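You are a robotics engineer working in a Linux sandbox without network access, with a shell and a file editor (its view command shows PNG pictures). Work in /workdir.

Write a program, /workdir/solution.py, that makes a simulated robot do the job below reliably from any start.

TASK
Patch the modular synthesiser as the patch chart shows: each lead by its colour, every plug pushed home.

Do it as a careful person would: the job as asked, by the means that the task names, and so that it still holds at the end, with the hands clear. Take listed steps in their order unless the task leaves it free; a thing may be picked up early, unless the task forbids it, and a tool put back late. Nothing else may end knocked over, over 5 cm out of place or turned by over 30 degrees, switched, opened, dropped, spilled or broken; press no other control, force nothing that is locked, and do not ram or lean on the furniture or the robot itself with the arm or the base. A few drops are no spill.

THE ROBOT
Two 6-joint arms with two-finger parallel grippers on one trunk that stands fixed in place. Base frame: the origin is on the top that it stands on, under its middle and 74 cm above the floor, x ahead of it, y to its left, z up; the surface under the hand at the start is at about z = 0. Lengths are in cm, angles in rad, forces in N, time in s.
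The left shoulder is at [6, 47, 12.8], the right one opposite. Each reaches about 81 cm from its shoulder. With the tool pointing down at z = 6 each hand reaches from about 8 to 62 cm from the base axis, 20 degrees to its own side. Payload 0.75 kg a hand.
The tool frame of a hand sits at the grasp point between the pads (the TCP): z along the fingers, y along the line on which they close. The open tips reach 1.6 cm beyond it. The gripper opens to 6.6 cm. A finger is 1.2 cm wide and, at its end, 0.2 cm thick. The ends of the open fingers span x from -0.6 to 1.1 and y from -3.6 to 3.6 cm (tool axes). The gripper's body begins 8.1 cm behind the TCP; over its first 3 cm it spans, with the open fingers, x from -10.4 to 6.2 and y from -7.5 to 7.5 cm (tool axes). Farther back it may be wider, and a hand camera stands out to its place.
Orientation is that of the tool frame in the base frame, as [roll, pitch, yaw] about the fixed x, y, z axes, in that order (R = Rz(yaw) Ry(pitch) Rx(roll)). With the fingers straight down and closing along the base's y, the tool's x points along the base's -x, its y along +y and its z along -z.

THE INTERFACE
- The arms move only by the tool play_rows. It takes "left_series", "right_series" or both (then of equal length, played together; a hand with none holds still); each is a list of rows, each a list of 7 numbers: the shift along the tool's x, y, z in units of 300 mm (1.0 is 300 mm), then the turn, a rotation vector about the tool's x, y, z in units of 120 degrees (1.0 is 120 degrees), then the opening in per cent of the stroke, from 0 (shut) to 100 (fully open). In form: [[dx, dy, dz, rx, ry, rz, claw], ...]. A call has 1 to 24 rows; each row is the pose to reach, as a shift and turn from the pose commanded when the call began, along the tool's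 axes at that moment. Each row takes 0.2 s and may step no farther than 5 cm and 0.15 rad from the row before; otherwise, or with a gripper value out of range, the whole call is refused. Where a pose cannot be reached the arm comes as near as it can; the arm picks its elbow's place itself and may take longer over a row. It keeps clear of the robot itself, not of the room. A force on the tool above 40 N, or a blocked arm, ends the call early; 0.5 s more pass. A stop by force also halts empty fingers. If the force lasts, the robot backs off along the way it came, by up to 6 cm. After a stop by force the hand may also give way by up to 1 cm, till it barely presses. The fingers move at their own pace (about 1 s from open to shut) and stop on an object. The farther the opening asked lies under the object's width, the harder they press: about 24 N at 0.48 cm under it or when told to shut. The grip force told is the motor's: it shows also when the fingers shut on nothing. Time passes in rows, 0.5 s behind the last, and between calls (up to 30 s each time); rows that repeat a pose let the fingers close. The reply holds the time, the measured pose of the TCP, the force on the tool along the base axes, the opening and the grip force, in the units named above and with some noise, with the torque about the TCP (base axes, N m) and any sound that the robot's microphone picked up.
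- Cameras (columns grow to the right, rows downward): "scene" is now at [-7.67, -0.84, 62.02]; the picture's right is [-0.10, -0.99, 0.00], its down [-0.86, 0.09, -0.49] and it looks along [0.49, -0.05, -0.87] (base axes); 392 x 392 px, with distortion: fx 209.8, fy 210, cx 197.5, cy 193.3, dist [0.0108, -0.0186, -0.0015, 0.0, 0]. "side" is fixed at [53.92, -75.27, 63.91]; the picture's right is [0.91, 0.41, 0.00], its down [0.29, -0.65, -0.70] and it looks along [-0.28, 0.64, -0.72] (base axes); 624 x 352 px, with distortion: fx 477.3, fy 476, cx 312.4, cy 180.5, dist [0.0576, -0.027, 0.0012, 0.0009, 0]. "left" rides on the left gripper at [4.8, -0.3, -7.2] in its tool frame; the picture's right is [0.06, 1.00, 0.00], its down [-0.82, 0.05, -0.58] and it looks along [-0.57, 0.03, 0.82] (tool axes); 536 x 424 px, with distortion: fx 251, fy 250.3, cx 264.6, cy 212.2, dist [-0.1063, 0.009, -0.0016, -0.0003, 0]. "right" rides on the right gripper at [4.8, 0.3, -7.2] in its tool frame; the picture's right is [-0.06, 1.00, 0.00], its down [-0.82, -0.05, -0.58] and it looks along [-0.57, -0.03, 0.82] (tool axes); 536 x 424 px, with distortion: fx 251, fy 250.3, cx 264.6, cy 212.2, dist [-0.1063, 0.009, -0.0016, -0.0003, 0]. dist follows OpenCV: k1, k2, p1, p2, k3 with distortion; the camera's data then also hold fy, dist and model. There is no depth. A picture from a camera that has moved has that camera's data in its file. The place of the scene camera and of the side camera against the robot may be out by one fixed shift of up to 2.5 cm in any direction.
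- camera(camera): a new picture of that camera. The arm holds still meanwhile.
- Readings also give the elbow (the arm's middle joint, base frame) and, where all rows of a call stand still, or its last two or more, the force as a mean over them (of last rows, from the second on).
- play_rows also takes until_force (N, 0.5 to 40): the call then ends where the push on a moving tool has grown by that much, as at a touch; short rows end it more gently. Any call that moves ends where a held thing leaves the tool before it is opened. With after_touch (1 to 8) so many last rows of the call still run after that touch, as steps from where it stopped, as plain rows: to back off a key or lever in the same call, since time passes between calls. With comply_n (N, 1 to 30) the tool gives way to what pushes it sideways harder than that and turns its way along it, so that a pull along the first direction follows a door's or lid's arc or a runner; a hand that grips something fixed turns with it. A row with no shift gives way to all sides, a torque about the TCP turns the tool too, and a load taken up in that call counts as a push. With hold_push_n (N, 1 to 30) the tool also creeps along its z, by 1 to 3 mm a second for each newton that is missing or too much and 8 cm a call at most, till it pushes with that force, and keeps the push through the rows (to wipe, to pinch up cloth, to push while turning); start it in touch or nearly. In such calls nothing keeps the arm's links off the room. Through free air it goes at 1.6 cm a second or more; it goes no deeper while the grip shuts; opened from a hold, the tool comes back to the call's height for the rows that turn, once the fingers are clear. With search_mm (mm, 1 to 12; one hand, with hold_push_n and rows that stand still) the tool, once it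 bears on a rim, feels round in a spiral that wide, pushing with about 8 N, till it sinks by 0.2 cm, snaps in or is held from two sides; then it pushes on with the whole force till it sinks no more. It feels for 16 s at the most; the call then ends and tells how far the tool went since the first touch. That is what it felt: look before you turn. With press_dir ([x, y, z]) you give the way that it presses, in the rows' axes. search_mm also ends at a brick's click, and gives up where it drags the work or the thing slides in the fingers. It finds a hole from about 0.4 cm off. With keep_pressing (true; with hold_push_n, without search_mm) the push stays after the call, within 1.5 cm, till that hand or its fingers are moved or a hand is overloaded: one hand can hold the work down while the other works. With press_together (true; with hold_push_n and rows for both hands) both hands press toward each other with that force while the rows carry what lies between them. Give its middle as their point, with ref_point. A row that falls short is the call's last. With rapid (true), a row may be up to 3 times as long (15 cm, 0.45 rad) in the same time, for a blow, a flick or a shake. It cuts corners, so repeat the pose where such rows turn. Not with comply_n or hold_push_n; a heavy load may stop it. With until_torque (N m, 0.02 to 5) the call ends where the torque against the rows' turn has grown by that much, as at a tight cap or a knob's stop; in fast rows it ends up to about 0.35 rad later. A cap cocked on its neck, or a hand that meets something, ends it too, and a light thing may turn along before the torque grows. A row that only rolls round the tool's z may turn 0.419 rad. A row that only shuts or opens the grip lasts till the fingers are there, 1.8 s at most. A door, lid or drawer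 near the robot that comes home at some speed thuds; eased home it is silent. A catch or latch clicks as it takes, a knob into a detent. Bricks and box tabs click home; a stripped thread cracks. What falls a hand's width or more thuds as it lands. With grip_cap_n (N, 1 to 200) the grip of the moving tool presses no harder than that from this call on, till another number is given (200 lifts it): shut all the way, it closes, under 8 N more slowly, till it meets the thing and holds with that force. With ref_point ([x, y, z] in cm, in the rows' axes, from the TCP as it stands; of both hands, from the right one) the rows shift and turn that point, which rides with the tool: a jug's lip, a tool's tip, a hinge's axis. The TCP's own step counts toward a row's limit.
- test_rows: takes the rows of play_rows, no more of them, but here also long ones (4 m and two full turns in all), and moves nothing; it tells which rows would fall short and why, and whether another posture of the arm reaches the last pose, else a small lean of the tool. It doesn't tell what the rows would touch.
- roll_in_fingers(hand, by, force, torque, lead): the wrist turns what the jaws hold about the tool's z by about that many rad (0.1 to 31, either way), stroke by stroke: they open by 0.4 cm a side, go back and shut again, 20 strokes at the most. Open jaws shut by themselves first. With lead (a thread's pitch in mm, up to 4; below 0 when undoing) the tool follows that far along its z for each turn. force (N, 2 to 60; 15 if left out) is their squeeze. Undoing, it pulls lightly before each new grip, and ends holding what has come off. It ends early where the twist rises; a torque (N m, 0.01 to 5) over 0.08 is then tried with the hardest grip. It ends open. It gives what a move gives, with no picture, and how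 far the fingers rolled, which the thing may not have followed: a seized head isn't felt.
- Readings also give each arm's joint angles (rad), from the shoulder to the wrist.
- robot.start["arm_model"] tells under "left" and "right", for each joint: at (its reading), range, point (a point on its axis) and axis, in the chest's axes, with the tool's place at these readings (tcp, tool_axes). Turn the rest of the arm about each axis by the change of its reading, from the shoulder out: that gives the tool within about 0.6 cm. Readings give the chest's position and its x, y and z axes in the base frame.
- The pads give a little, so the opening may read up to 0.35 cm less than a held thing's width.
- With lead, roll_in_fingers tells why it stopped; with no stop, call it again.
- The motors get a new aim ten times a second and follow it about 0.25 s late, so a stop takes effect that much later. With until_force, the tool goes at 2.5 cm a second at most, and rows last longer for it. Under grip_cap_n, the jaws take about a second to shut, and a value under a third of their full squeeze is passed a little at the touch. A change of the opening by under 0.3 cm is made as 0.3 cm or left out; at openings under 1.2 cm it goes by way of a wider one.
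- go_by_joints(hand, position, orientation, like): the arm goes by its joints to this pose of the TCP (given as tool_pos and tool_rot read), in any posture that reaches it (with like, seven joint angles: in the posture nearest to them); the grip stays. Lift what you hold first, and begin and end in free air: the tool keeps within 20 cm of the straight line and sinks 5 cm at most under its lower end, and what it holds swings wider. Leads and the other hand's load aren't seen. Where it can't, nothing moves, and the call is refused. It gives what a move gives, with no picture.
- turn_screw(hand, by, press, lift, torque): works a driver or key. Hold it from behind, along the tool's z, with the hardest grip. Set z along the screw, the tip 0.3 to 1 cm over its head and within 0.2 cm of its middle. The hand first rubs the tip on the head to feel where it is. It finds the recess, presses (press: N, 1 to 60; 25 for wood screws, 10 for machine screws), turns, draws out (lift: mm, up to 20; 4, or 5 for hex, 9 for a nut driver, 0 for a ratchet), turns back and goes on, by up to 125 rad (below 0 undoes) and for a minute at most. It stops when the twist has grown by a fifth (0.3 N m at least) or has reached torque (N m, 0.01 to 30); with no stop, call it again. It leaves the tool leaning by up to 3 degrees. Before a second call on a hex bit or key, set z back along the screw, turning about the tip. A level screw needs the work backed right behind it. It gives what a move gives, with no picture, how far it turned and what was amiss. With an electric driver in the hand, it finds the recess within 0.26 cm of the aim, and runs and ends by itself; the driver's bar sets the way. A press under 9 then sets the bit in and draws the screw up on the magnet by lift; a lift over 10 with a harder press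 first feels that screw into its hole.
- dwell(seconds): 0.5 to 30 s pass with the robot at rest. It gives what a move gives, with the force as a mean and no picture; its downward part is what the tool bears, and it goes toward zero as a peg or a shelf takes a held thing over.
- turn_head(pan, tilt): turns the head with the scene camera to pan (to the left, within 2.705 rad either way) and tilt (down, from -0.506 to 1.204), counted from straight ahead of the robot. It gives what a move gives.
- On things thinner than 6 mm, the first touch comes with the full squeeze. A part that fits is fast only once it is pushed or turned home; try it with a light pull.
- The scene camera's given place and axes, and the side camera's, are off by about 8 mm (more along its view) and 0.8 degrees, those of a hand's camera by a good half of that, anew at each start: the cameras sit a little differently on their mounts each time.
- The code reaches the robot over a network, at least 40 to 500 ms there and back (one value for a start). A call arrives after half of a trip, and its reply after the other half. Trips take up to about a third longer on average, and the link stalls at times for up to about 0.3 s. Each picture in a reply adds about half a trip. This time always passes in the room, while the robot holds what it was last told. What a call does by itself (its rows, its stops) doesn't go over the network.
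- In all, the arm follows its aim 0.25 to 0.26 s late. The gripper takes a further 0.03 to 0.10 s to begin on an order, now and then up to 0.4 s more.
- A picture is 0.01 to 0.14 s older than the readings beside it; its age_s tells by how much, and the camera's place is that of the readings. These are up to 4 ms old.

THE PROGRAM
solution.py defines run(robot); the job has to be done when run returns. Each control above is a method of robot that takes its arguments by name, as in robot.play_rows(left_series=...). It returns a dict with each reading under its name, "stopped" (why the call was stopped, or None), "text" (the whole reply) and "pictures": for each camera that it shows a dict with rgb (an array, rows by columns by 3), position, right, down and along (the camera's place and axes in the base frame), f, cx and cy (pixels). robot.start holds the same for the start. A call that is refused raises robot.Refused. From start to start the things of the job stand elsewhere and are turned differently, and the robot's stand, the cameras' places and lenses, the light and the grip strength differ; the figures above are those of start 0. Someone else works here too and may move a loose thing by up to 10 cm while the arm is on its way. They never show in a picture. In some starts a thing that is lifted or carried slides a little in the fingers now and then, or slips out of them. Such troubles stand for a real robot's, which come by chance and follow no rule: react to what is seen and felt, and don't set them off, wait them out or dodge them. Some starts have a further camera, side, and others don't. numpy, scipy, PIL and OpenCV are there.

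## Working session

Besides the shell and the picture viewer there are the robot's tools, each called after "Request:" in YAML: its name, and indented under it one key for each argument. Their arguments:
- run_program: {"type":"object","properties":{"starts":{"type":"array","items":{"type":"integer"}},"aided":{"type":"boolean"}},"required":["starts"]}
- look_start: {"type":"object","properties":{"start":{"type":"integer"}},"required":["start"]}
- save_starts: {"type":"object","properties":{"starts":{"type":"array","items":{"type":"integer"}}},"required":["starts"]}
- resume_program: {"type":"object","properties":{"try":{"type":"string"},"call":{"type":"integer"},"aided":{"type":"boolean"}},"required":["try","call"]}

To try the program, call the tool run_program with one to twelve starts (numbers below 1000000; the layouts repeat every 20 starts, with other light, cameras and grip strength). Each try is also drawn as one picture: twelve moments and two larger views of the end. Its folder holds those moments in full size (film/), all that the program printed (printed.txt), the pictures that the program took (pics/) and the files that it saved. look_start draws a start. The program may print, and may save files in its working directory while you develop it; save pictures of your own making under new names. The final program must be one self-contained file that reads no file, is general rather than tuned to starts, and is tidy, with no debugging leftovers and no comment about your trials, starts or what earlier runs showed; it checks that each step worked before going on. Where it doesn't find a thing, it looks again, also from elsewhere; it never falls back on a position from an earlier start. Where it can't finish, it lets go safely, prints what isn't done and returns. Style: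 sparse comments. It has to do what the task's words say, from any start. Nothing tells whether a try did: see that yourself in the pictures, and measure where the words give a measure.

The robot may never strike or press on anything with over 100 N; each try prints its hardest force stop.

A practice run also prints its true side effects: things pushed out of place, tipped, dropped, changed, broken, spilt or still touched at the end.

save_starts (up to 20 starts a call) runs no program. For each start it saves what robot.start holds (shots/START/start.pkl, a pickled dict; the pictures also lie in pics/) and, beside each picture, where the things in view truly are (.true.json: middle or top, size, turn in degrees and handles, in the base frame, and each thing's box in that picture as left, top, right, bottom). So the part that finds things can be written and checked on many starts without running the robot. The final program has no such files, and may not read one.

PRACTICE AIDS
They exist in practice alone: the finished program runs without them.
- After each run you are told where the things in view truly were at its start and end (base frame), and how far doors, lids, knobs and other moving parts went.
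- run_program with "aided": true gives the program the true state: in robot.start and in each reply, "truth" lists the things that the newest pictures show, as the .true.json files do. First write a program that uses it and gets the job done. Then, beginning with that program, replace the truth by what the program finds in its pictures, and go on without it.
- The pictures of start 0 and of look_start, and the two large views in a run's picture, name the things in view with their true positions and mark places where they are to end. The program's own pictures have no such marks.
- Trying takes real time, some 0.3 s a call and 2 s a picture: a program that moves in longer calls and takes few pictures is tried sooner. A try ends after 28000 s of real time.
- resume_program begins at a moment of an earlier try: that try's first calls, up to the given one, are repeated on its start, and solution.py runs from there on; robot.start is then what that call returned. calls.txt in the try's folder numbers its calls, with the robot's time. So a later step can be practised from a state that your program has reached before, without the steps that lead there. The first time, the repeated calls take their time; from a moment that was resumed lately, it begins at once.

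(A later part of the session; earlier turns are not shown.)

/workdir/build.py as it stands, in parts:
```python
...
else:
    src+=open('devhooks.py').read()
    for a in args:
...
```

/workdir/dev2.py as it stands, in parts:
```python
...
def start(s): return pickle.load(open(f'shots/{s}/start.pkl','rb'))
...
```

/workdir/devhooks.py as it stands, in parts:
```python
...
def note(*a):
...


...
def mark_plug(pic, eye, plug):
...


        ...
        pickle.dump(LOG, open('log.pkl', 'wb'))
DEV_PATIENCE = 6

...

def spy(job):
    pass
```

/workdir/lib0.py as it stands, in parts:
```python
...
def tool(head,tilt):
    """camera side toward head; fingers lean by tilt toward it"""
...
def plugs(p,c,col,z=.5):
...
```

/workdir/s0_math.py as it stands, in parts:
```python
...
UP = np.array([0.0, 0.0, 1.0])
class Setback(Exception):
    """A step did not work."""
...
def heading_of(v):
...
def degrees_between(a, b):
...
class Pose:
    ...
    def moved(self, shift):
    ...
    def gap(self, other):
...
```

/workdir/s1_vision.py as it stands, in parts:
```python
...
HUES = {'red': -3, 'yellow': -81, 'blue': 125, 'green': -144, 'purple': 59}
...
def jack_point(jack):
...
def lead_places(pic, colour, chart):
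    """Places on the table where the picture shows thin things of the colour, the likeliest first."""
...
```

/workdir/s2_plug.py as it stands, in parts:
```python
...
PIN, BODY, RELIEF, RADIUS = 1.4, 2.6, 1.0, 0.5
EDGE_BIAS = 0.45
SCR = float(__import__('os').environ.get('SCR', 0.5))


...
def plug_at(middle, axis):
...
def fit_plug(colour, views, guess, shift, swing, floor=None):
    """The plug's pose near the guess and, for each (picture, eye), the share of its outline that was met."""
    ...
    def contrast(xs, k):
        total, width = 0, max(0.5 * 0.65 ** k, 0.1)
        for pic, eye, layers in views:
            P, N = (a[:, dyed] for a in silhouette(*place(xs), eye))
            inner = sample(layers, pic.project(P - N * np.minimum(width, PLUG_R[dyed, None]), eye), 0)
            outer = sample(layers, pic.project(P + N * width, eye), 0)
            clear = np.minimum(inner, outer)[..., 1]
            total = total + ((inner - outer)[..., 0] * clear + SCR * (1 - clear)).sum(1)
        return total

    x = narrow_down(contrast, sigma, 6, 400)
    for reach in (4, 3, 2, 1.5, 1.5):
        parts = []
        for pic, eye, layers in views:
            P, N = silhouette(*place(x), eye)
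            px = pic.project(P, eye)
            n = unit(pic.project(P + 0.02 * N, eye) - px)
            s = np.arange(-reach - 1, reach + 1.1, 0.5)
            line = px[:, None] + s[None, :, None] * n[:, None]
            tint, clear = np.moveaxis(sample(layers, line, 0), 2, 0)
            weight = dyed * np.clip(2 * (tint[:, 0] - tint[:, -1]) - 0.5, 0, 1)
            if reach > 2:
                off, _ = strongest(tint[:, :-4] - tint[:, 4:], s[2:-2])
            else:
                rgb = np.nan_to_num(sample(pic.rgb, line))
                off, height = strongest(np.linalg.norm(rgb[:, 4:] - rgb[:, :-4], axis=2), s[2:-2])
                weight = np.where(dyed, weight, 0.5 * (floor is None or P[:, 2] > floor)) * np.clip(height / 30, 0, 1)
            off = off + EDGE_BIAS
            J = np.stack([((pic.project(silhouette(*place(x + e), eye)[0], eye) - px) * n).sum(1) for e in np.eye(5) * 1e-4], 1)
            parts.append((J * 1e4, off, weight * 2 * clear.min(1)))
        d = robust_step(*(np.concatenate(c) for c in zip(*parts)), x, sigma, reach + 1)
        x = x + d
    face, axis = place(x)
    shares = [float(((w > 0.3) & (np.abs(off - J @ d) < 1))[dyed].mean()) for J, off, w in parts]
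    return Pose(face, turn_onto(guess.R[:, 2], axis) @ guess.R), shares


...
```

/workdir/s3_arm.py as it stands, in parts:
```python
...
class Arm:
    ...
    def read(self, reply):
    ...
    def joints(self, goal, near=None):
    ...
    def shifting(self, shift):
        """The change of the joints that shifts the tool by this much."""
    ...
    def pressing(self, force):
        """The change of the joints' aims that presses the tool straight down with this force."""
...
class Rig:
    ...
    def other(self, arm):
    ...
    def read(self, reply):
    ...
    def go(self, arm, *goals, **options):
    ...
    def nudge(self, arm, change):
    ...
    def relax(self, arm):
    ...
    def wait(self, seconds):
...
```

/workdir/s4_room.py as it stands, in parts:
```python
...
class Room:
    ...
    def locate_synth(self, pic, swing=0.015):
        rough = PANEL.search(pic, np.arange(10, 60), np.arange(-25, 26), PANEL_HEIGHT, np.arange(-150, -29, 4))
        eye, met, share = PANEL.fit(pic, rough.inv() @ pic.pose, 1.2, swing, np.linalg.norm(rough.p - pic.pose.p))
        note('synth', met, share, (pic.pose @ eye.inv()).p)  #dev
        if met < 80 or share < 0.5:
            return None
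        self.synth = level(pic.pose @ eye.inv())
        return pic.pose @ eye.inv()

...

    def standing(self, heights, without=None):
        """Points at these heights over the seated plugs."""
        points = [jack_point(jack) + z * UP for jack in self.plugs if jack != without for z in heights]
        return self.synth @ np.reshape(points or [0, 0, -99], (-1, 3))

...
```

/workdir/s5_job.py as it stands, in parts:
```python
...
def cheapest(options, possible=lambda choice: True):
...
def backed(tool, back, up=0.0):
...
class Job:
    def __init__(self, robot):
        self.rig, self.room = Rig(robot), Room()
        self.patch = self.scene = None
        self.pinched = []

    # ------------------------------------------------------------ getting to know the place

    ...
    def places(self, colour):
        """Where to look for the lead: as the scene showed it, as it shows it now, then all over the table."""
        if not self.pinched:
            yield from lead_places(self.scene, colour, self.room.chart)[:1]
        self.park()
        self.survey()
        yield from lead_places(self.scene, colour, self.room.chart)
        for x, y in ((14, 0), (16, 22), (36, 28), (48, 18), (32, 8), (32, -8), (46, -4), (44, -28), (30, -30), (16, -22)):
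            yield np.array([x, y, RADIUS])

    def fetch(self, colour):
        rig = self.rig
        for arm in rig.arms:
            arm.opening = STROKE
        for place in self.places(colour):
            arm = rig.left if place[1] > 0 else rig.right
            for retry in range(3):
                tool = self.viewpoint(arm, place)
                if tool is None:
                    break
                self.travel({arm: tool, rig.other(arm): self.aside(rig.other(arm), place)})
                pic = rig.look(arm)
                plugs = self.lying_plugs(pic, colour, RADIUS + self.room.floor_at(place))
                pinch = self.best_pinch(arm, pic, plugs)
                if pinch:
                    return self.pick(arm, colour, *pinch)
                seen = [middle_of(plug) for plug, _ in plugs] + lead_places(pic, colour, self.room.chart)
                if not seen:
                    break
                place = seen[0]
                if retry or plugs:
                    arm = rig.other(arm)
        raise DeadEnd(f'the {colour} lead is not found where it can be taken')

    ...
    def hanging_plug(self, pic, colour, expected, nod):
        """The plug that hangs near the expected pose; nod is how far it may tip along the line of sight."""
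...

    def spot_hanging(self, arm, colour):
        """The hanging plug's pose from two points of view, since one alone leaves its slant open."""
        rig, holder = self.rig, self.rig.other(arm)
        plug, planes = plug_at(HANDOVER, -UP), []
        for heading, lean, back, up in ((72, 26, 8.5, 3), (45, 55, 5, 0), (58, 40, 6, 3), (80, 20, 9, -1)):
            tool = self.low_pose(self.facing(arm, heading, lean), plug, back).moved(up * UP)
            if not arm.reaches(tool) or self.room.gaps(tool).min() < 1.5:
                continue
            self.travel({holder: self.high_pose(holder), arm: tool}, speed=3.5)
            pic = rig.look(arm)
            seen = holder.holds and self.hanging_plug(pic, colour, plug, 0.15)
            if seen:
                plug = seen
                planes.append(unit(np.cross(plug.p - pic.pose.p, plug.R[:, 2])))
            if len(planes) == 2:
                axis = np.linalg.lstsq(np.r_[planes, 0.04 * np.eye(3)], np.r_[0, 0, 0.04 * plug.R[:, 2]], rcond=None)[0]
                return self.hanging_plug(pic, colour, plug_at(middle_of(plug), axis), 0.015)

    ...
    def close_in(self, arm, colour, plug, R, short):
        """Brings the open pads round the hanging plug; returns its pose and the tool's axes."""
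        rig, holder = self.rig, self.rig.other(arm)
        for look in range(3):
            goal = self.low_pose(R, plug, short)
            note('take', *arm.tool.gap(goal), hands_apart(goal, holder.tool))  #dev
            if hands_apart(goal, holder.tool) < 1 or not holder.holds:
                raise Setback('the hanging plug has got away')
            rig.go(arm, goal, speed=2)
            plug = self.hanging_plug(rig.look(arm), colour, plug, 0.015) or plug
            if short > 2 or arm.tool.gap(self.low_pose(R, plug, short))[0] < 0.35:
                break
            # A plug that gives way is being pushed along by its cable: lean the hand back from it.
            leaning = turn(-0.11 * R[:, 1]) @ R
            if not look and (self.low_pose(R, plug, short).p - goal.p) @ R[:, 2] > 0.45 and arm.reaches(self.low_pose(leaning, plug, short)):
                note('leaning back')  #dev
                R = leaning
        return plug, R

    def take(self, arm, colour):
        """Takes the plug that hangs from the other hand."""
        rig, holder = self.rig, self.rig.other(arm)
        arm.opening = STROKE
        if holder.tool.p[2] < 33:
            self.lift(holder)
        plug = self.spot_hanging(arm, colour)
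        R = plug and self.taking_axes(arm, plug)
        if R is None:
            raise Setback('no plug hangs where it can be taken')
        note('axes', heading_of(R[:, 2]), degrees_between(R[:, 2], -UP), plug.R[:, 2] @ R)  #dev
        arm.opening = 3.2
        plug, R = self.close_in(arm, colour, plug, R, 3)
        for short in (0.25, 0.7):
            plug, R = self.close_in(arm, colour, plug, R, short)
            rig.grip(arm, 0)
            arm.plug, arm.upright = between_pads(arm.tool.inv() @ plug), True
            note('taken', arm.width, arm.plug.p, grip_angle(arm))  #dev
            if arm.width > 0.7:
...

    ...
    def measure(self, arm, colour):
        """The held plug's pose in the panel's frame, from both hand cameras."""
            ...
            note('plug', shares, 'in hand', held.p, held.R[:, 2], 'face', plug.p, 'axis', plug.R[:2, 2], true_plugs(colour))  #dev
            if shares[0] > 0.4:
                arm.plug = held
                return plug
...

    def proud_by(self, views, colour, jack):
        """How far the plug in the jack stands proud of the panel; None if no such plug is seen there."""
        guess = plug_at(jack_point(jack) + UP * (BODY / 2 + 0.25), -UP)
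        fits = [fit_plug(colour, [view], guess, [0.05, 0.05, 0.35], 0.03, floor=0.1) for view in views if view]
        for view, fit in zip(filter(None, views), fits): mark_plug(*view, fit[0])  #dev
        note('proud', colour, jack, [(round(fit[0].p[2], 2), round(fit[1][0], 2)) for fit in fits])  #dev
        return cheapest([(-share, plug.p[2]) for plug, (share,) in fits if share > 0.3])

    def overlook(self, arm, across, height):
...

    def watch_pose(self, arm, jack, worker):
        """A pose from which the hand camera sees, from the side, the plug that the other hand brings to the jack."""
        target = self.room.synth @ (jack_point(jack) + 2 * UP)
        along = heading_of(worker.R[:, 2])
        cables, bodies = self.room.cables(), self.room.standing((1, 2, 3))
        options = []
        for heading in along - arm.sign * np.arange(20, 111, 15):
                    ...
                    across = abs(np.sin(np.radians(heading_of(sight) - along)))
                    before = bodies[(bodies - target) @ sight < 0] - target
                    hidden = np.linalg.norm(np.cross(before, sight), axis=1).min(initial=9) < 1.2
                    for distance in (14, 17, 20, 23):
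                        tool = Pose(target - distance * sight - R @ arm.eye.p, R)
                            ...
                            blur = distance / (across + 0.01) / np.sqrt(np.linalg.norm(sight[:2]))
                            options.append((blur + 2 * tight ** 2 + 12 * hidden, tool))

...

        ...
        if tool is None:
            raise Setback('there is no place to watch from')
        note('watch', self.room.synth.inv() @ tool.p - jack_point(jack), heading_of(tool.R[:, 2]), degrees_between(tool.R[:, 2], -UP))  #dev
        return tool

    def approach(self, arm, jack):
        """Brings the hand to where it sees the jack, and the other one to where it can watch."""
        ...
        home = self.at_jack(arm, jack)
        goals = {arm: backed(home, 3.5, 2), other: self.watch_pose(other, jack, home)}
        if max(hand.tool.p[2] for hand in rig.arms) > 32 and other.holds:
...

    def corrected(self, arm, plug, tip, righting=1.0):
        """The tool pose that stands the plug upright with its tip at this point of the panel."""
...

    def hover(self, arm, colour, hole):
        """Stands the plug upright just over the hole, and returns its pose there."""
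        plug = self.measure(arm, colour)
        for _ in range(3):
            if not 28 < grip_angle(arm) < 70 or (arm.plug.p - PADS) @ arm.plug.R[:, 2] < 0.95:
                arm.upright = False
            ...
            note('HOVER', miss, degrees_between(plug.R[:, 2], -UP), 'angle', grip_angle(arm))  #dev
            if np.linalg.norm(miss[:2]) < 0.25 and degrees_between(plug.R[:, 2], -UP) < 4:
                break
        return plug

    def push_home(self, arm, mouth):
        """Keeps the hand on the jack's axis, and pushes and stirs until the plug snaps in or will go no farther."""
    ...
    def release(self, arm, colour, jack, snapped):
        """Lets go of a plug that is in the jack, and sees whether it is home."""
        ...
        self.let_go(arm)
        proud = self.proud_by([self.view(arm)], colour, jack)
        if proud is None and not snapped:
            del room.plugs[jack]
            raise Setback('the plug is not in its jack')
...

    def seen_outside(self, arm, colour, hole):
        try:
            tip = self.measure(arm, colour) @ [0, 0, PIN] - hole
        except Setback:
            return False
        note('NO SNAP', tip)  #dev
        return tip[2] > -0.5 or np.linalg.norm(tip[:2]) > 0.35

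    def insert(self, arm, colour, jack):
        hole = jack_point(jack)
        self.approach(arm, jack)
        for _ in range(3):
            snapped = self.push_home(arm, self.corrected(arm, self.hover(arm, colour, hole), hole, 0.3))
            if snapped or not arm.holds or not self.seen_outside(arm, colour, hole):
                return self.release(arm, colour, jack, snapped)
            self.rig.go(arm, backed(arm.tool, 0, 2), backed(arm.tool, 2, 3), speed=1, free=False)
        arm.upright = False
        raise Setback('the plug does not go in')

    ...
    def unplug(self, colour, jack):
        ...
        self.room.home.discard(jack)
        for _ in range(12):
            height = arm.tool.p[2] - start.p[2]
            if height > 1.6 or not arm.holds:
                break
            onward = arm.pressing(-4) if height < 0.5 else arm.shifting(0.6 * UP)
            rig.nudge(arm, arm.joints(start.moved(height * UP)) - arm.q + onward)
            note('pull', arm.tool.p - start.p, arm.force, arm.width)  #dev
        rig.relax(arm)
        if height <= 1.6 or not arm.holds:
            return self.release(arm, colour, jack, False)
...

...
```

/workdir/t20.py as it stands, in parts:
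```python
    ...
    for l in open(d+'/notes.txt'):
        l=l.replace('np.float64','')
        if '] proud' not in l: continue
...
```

```bash
cd /workdir && python3 - <<'E'
def sub(f,pairs):
    s=open(f).read()
    for a,b in pairs:
        assert s.count(a)==1,(f,a,s.count(a)); s=s.replace(a,b)
    open(f,'w').write(s)
sub('s2_plug.py',[("\nSCR = float(__import__('os').environ.get('SCR', 0.5))",""),("SCR * (1 - clear)","0.4 * (1 - clear)"),
("        parts = []\n","        parts, shown = [], []\n"),
("            parts.append((J * 1e4, off, weight * 2 * clear.min(1)))\n","            parts.append((J * 1e4, off, weight * 2 * clear.min(1)))\n            shown.append(max(clear.min(1)[dyed].mean(), 0.7))\n"),
("    shares = [float(((w > 0.3) & (np.abs(off - J @ d) < 1))[dyed].mean()) for J, off, w in parts]\n",
 "    shares = [((w > 0.3) & (np.abs(off - J @ d) < 1))[dyed].mean() / part for (J, off, w), part in zip(parts, shown)]\n")])
sub('s4_room.py',[('''    def standing(self, heights, without=None):
        """Points at these heights over the seated plugs."""
        points = [jack_point(jack) + z * UP for jack in self.plugs if jack != without for z in heights]
''','''    def standing(self, heights, without=None, colours=HUES):
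        """Points at these heights over the seated plugs."""
        jacks = [jack for jack, colour in self.plugs.items() if jack != without and colour in colours]
        points = [jack_point(jack) + z * UP for jack in jacks for z in heights]
''')])
sub('s5_job.py',[
("        self.pinched = []\n\n","        self.pinched, self.sights = [], []\n\n"),
('''        """Where to look for the lead: as the scene showed it, as it shows it now, then all over the table."""
        if not self.pinched:
            yield from lead_places(self.scene, colour, self.room.chart)[:1]
''','''        """Where to look for the lead: where the scene camera shows its colour, then all over the table."""
'''),
('''    def spot_hanging(self, arm, colour):''','''    def settled_plug(self, arm, colour, expected):
        """The hanging plug, if it is seen, once it has stopped swinging; and the picture of it."""
        plug = None
        for look in range(7):
            before, pic = plug, self.rig.look(arm)
            plug = self.hanging_plug(pic, colour, expected, 0.15)
            if look and (plug is before or plug and before and plug.gap(before)[0] < 0.3):
                break
            self.rig.wait(3 if look else 0.5)
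        return plug, pic

    def spot_hanging(self, arm, colour):'''),
('''            pic = rig.look(arm)
            seen = holder.holds and self.hanging_plug(pic, colour, plug, 0.15)
            if seen:
''','''            if not holder.holds:
                return None
            seen, pic = self.settled_plug(arm, colour, plug)
            if seen:
'''),
('''            plug = self.hanging_plug(rig.look(arm), colour, plug, 0.015) or plug
            if short > 2 or''','''            seen = self.hanging_plug(rig.look(arm), colour, plug, 0.015)
            if not seen and short > 2:
                raise Setback('the hanging plug has got away')
            plug = seen or plug
            if short > 2 or'''),
('''        arm.opening = 3.2
        plug, R = self.close_in(arm, colour, plug, R, 3)
''','''        plug, R = self.close_in(arm, colour, plug, R, 3)
        arm.opening = 3.2
'''),
("            if shares[0] > 0.4:\n","            if shares[0] > (0.25 if shares[-1] > 0.45 else 0.4):\n"),
('''        guess = plug_at(jack_point(jack) + UP * (BODY / 2 + 0.25), -UP)
        fits = [fit_plug(colour, [view], guess, [0.05, 0.05, 0.35], 0.03, floor=0.1) for view in views if view]
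        for view, fit in zip(filter(None, views), fits): mark_plug(*view, fit[0])  #dev
        note('proud', colour, jack, [(round(fit[0].p[2], 2), round(fit[1][0], 2)) for fit in fits])  #dev
        return cheapest([(-share, plug.p[2]) for plug, (share,) in fits if share > 0.3])
''','''        views = [view for view in views if view]
        if not views:
            return None
        believed = plug_at(jack_point(jack) + UP * (BODY / 2 + 0.5 * (jack not in self.room.home)), -UP)
        plug, shares = fit_plug(colour, views, believed, [0.05, 0.05, 0.35], 0.03, floor=0.1)
        for view in views: mark_plug(*view, plug)  #dev
        note('proud', colour, jack, plug.p[2], np.array(shares))  #dev
        return plug.p[2] if max(shares) > 0.3 else None
'''),
('''    def watch_pose(self, arm, jack, worker):
        """A pose from which the hand camera sees, from the side, the plug that the other hand brings to the jack."""
        target = self.room.synth @ (jack_point(jack) + 2 * UP)
        along = heading_of(worker.R[:, 2])
        cables, bodies = self.room.cables(), self.room.standing((1, 2, 3))
''','''    def obstruction(self, colour, jack, target, sight):
        """What speaks against this line of sight: things in it, above all of the same colour, and that it was tried."""
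        def nearest(points, beyond):
            points = points[(points - target) @ sight < beyond] - target
            return np.linalg.norm(np.cross(points, sight), axis=1).min(initial=9)

        alike = nearest(self.room.standing(range(1, 11), jack, [colour]), 9)
        tried = sum(jack == old_jack and degrees_between(sight, old) < 15 for old_jack, old in self.sights)
        return (12 * (nearest(self.room.standing((1, 2, 3), jack), 0) < 1.2) + 10 * max(2.2 - alike, 0)
                + 3 * (nearest(self.room.standing(range(4, 9), jack), 0) < 0.9) + 6 * tried)

    def watch_pose(self, arm, colour, jack, worker):
        """A pose from which the hand camera sees, from the side, the plug that the other hand brings to the jack."""
        target = self.room.synth @ (jack_point(jack) + 2 * UP)
        along, cables = heading_of(worker.R[:, 2]), self.room.cables()
'''),
('''                    before = bodies[(bodies - target) @ sight < 0] - target
                    hidden = np.linalg.norm(np.cross(before, sight), axis=1).min(initial=9) < 1.2
''','''                    obstruction = self.obstruction(colour, jack, target, sight)
'''),
("blur + 2 * tight ** 2 + 12 * hidden, tool","blur + 2 * tight ** 2 + obstruction, tool"),
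('''            raise Setback('there is no place to watch from')
''','''            raise Setback('there is no place to watch from')
        self.sights.append((jack, target - tool @ arm.eye.p))
'''),
("    def approach(self, arm, jack):","    def approach(self, arm, colour, jack):"),
("self.watch_pose(other, jack, home)","self.watch_pose(other, colour, jack, home)"),
('''    def hover(self, arm, colour, hole):
        """Stands the plug upright just over the hole, and returns its pose there."""
        plug = self.measure(arm, colour)
        for _ in range(3):
''','''    def hover(self, arm, colour, plug, hole):
        """Stands the plug upright just over the hole, and returns its pose there."""
        for slack in (1, 1, 1.3, 1.8):
'''),
('''            if np.linalg.norm(miss[:2]) < 0.25 and degrees_between(plug.R[:, 2], -UP) < 4:
                break
        return plug
''','''            if np.linalg.norm(miss[:2]) < 0.22 * slack and degrees_between(plug.R[:, 2], -UP) < 4 * slack:
                return plug
        raise Setback('the plug does not line up with its jack')
'''),
('''        proud = self.proud_by([self.view(arm)], colour, jack)
        if proud is None and not snapped:
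''','''        views = [self.view(arm)]
        proud = self.proud_by(views, colour, jack)
        if proud is None or proud > 0.15:
            proud = self.proud_by(views + [self.view(self.rig.other(arm))], colour, jack)
        if proud is None and not snapped:
'''),
('''    def seen_outside(self, arm, colour, hole):
        try:
            tip = self.measure(arm, colour) @ [0, 0, PIN] - hole
        except Setback:
            return False
        note('NO SNAP', tip)  #dev
        return tip[2] > -0.5 or np.linalg.norm(tip[:2]) > 0.35

    def insert(self, arm, colour, jack):
        hole = jack_point(jack)
        self.approach(arm, jack)
        for _ in range(3):
            snapped = self.push_home(arm, self.corrected(arm, self.hover(arm, colour, hole), hole, 0.3))
            if snapped or not arm.holds or not self.seen_outside(arm, colour, hole):
                return self.release(arm, colour, jack, snapped)
            self.rig.go(arm, backed(arm.tool, 0, 2), backed(arm.tool, 2, 3), speed=1, free=False)
''','''    def missed_by(self, arm, colour, hole):
        """Where the held plug's tip is from the hole, if it is seen to be outside."""
        try:
            miss = self.measure(arm, colour) @ [0, 0, PIN] - hole
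        except Setback:
            return None
        note('NO SNAP', miss)  #dev
        return miss if miss[2] > -0.5 or np.linalg.norm(miss[:2]) > 0.35 else None

    def insert(self, arm, colour, jack):
        aim = hole = jack_point(jack)
        self.approach(arm, colour, jack)
        for _ in range(4):
            plug = self.hover(arm, colour, self.measure(arm, colour), aim)
            snapped = self.push_home(arm, self.corrected(arm, plug, aim, 0.3))
            miss = None if snapped or not arm.holds else self.missed_by(arm, colour, hole)
            if miss is None:
                return self.release(arm, colour, jack, snapped)
            aim = hole + np.clip(aim - hole - 0.5 * miss, -0.15, 0.15) * [1, 1, 0]
            self.rig.go(arm, backed(arm.tool, 0, 2), speed=1, free=False)
'''),
("self.approach(arm, jack)\n        for back","self.approach(arm, colour, jack)\n        for back"),
('''        for _ in range(12):
            height = arm.tool.p[2] - start.p[2]
            if height > 1.6 or not arm.holds:
                break
            onward = arm.pressing(-4) if height < 0.5 else arm.shifting(0.6 * UP)
            rig.nudge(arm, arm.joints(start.moved(height * UP)) - arm.q + onward)
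            note('pull', arm.tool.p - start.p, arm.force, arm.width)  #dev
        rig.relax(arm)
''','''        for _ in range(16):
            rig.nudge(arm, arm.pressing(-4))
            height = arm.tool.p[2] - start.p[2]
            note('pull', arm.tool.p - start.p, arm.force, arm.width)  #dev
            if height > 1.6 or not arm.holds or arm.force[2] < -32:
                break
        rig.relax(arm)
'''),
])
E
grep -n "pull" runs/024_start4[23]*/notes.txt | sed 's/np.float64//g; s/  */ /g' | cut -c1-110 | head -40; grep -n "self.scene" s5_job.py
```

```text
runs/024_start42/notes.txt:343:[339 p92] pull [0. 0. 0.] [-2.3 -6.4 -2. ] 0.79
runs/024_start42/notes.txt:344:[340 p92] pull [ 0.01 -0.01 0.04] [-1.7 -5.3 -5. ] 0.79
runs/024_start42/notes.txt:345:[341 p92] pull [0.04 0.03 0.11] [-2.5 -1.6 -5.6] 0.79
runs/024_start42/notes.txt:346:[342 p92] pull [0.06 0.04 0.17] [ -0.8 -1.3 -10.1] 0.79
runs/024_start42/notes.txt:347:[343 p92] pull [0.06 0.04 0.19] [ -0.5 0. -11. ] 0.79
runs/024_start42/notes.txt:348:[344 p92] pull [0.07 0.06 0.23] [ -0.5 1.5 -16.1] 0.79
runs/024_start42/notes.txt:350:[345 p92] pull [0.39 0.45 2.26] [ 0.3 0.6 -4.2] 0.79
runs/024_start42/notes.txt:498:[493 p132] pull [0. 0. 0.01] [-0.3 7.3 -2.2] 0.84
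runs/024_start42/notes.txt:499:[494 p132] pull [0. 0. 0.01] [-2.1 5.5 -3.7] 0.84
runs/024_start42/notes.txt:500:[495 p132] pull [0.01 0. 0.02] [-2.8 2.2 -5.2] 0.84
runs/024_start42/notes.txt:501:[496 p132] pull [ 0.04 -0.02 0.06] [-1.7 1.8 -9.2] 0.84
runs/024_start42/notes.txt:502:[497 p132] pull [ 0.11 -0.06 0.18] [ -2. -1.7 -11.8] 0.84
runs/024_start42/notes.txt:503:[498 p132] pull [ 0.08 -0.08 0.19] [ 0.1 -2.6 -15.8] 0.84
runs/024_start42/notes.txt:505:[499 p132] pull [ 0.23 -0.34 1.91] [ 0.1 -1.6 -5.2] 0.84
runs/024_start43/notes.txt:124:[116 p40] pull [-0.01 -0.02 -0.01] [-3. 7.8 -1.9] 0.82
runs/024_start43/notes.txt:125:[117 p40] pull [ 0.01 -0.01 0. ] [-2.2 3.5 -5.5] 0.82
runs/024_start43/notes.txt:126:[118 p40] pull [ 0.12 -0.04 0.12] [-1.1 -0.5 -7.1] 0.82
runs/024_start43/notes.txt:127:[119 p40] pull [ 0.13 -0.03 0.12] [ -0.1 -0.2 -10.5] 0.82
runs/024_start43/notes.txt:128:[120 p40] pull [ 0.12 -0.04 0.15] [ -1.2 -1.8 -14.3] 0.82
runs/024_start43/notes.txt:130:[121 p40] pull [ 0.34 -0.25 1.61] [ 0.3 -1.2 -4.7] 0.84
35:        self.patch = self.scene = None
50:        self.scene = self.rig.survey()
51:        self.scene.pose = self.scene.pose.moved(self.room.scene_shift)
52:        seen = self.room.locate_synth(self.scene)
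53:        self.room.locate_chart(self.scene)
173:        yield from lead_places(self.scene, colour, self.room.chart)
```

```bash
cd /workdir && python3 - <<'E'
def sub(f,pairs):
    s=open(f).read()
    for a,b in pairs:
        assert s.count(a)==1,(f,a,s.count(a)); s=s.replace(a,b)
    open(f,'w').write(s)
sub('s4_room.py',[("        if met < 80 or share < 0.5:\n","        if met < 80 or share < (0.7 if self.plugs else 0.5):\n")])
sub('devhooks.py',[("DEV_PATIENCE = 6","DEV_PATIENCE = 14"),("\n\ndef spy(job):\n    pass\n","")])
E
python3 build.py && python3 -m pyflakes solution.py 2>&1 | head
```

```text
1662 lines
python3.13: No module named pyflakes
```

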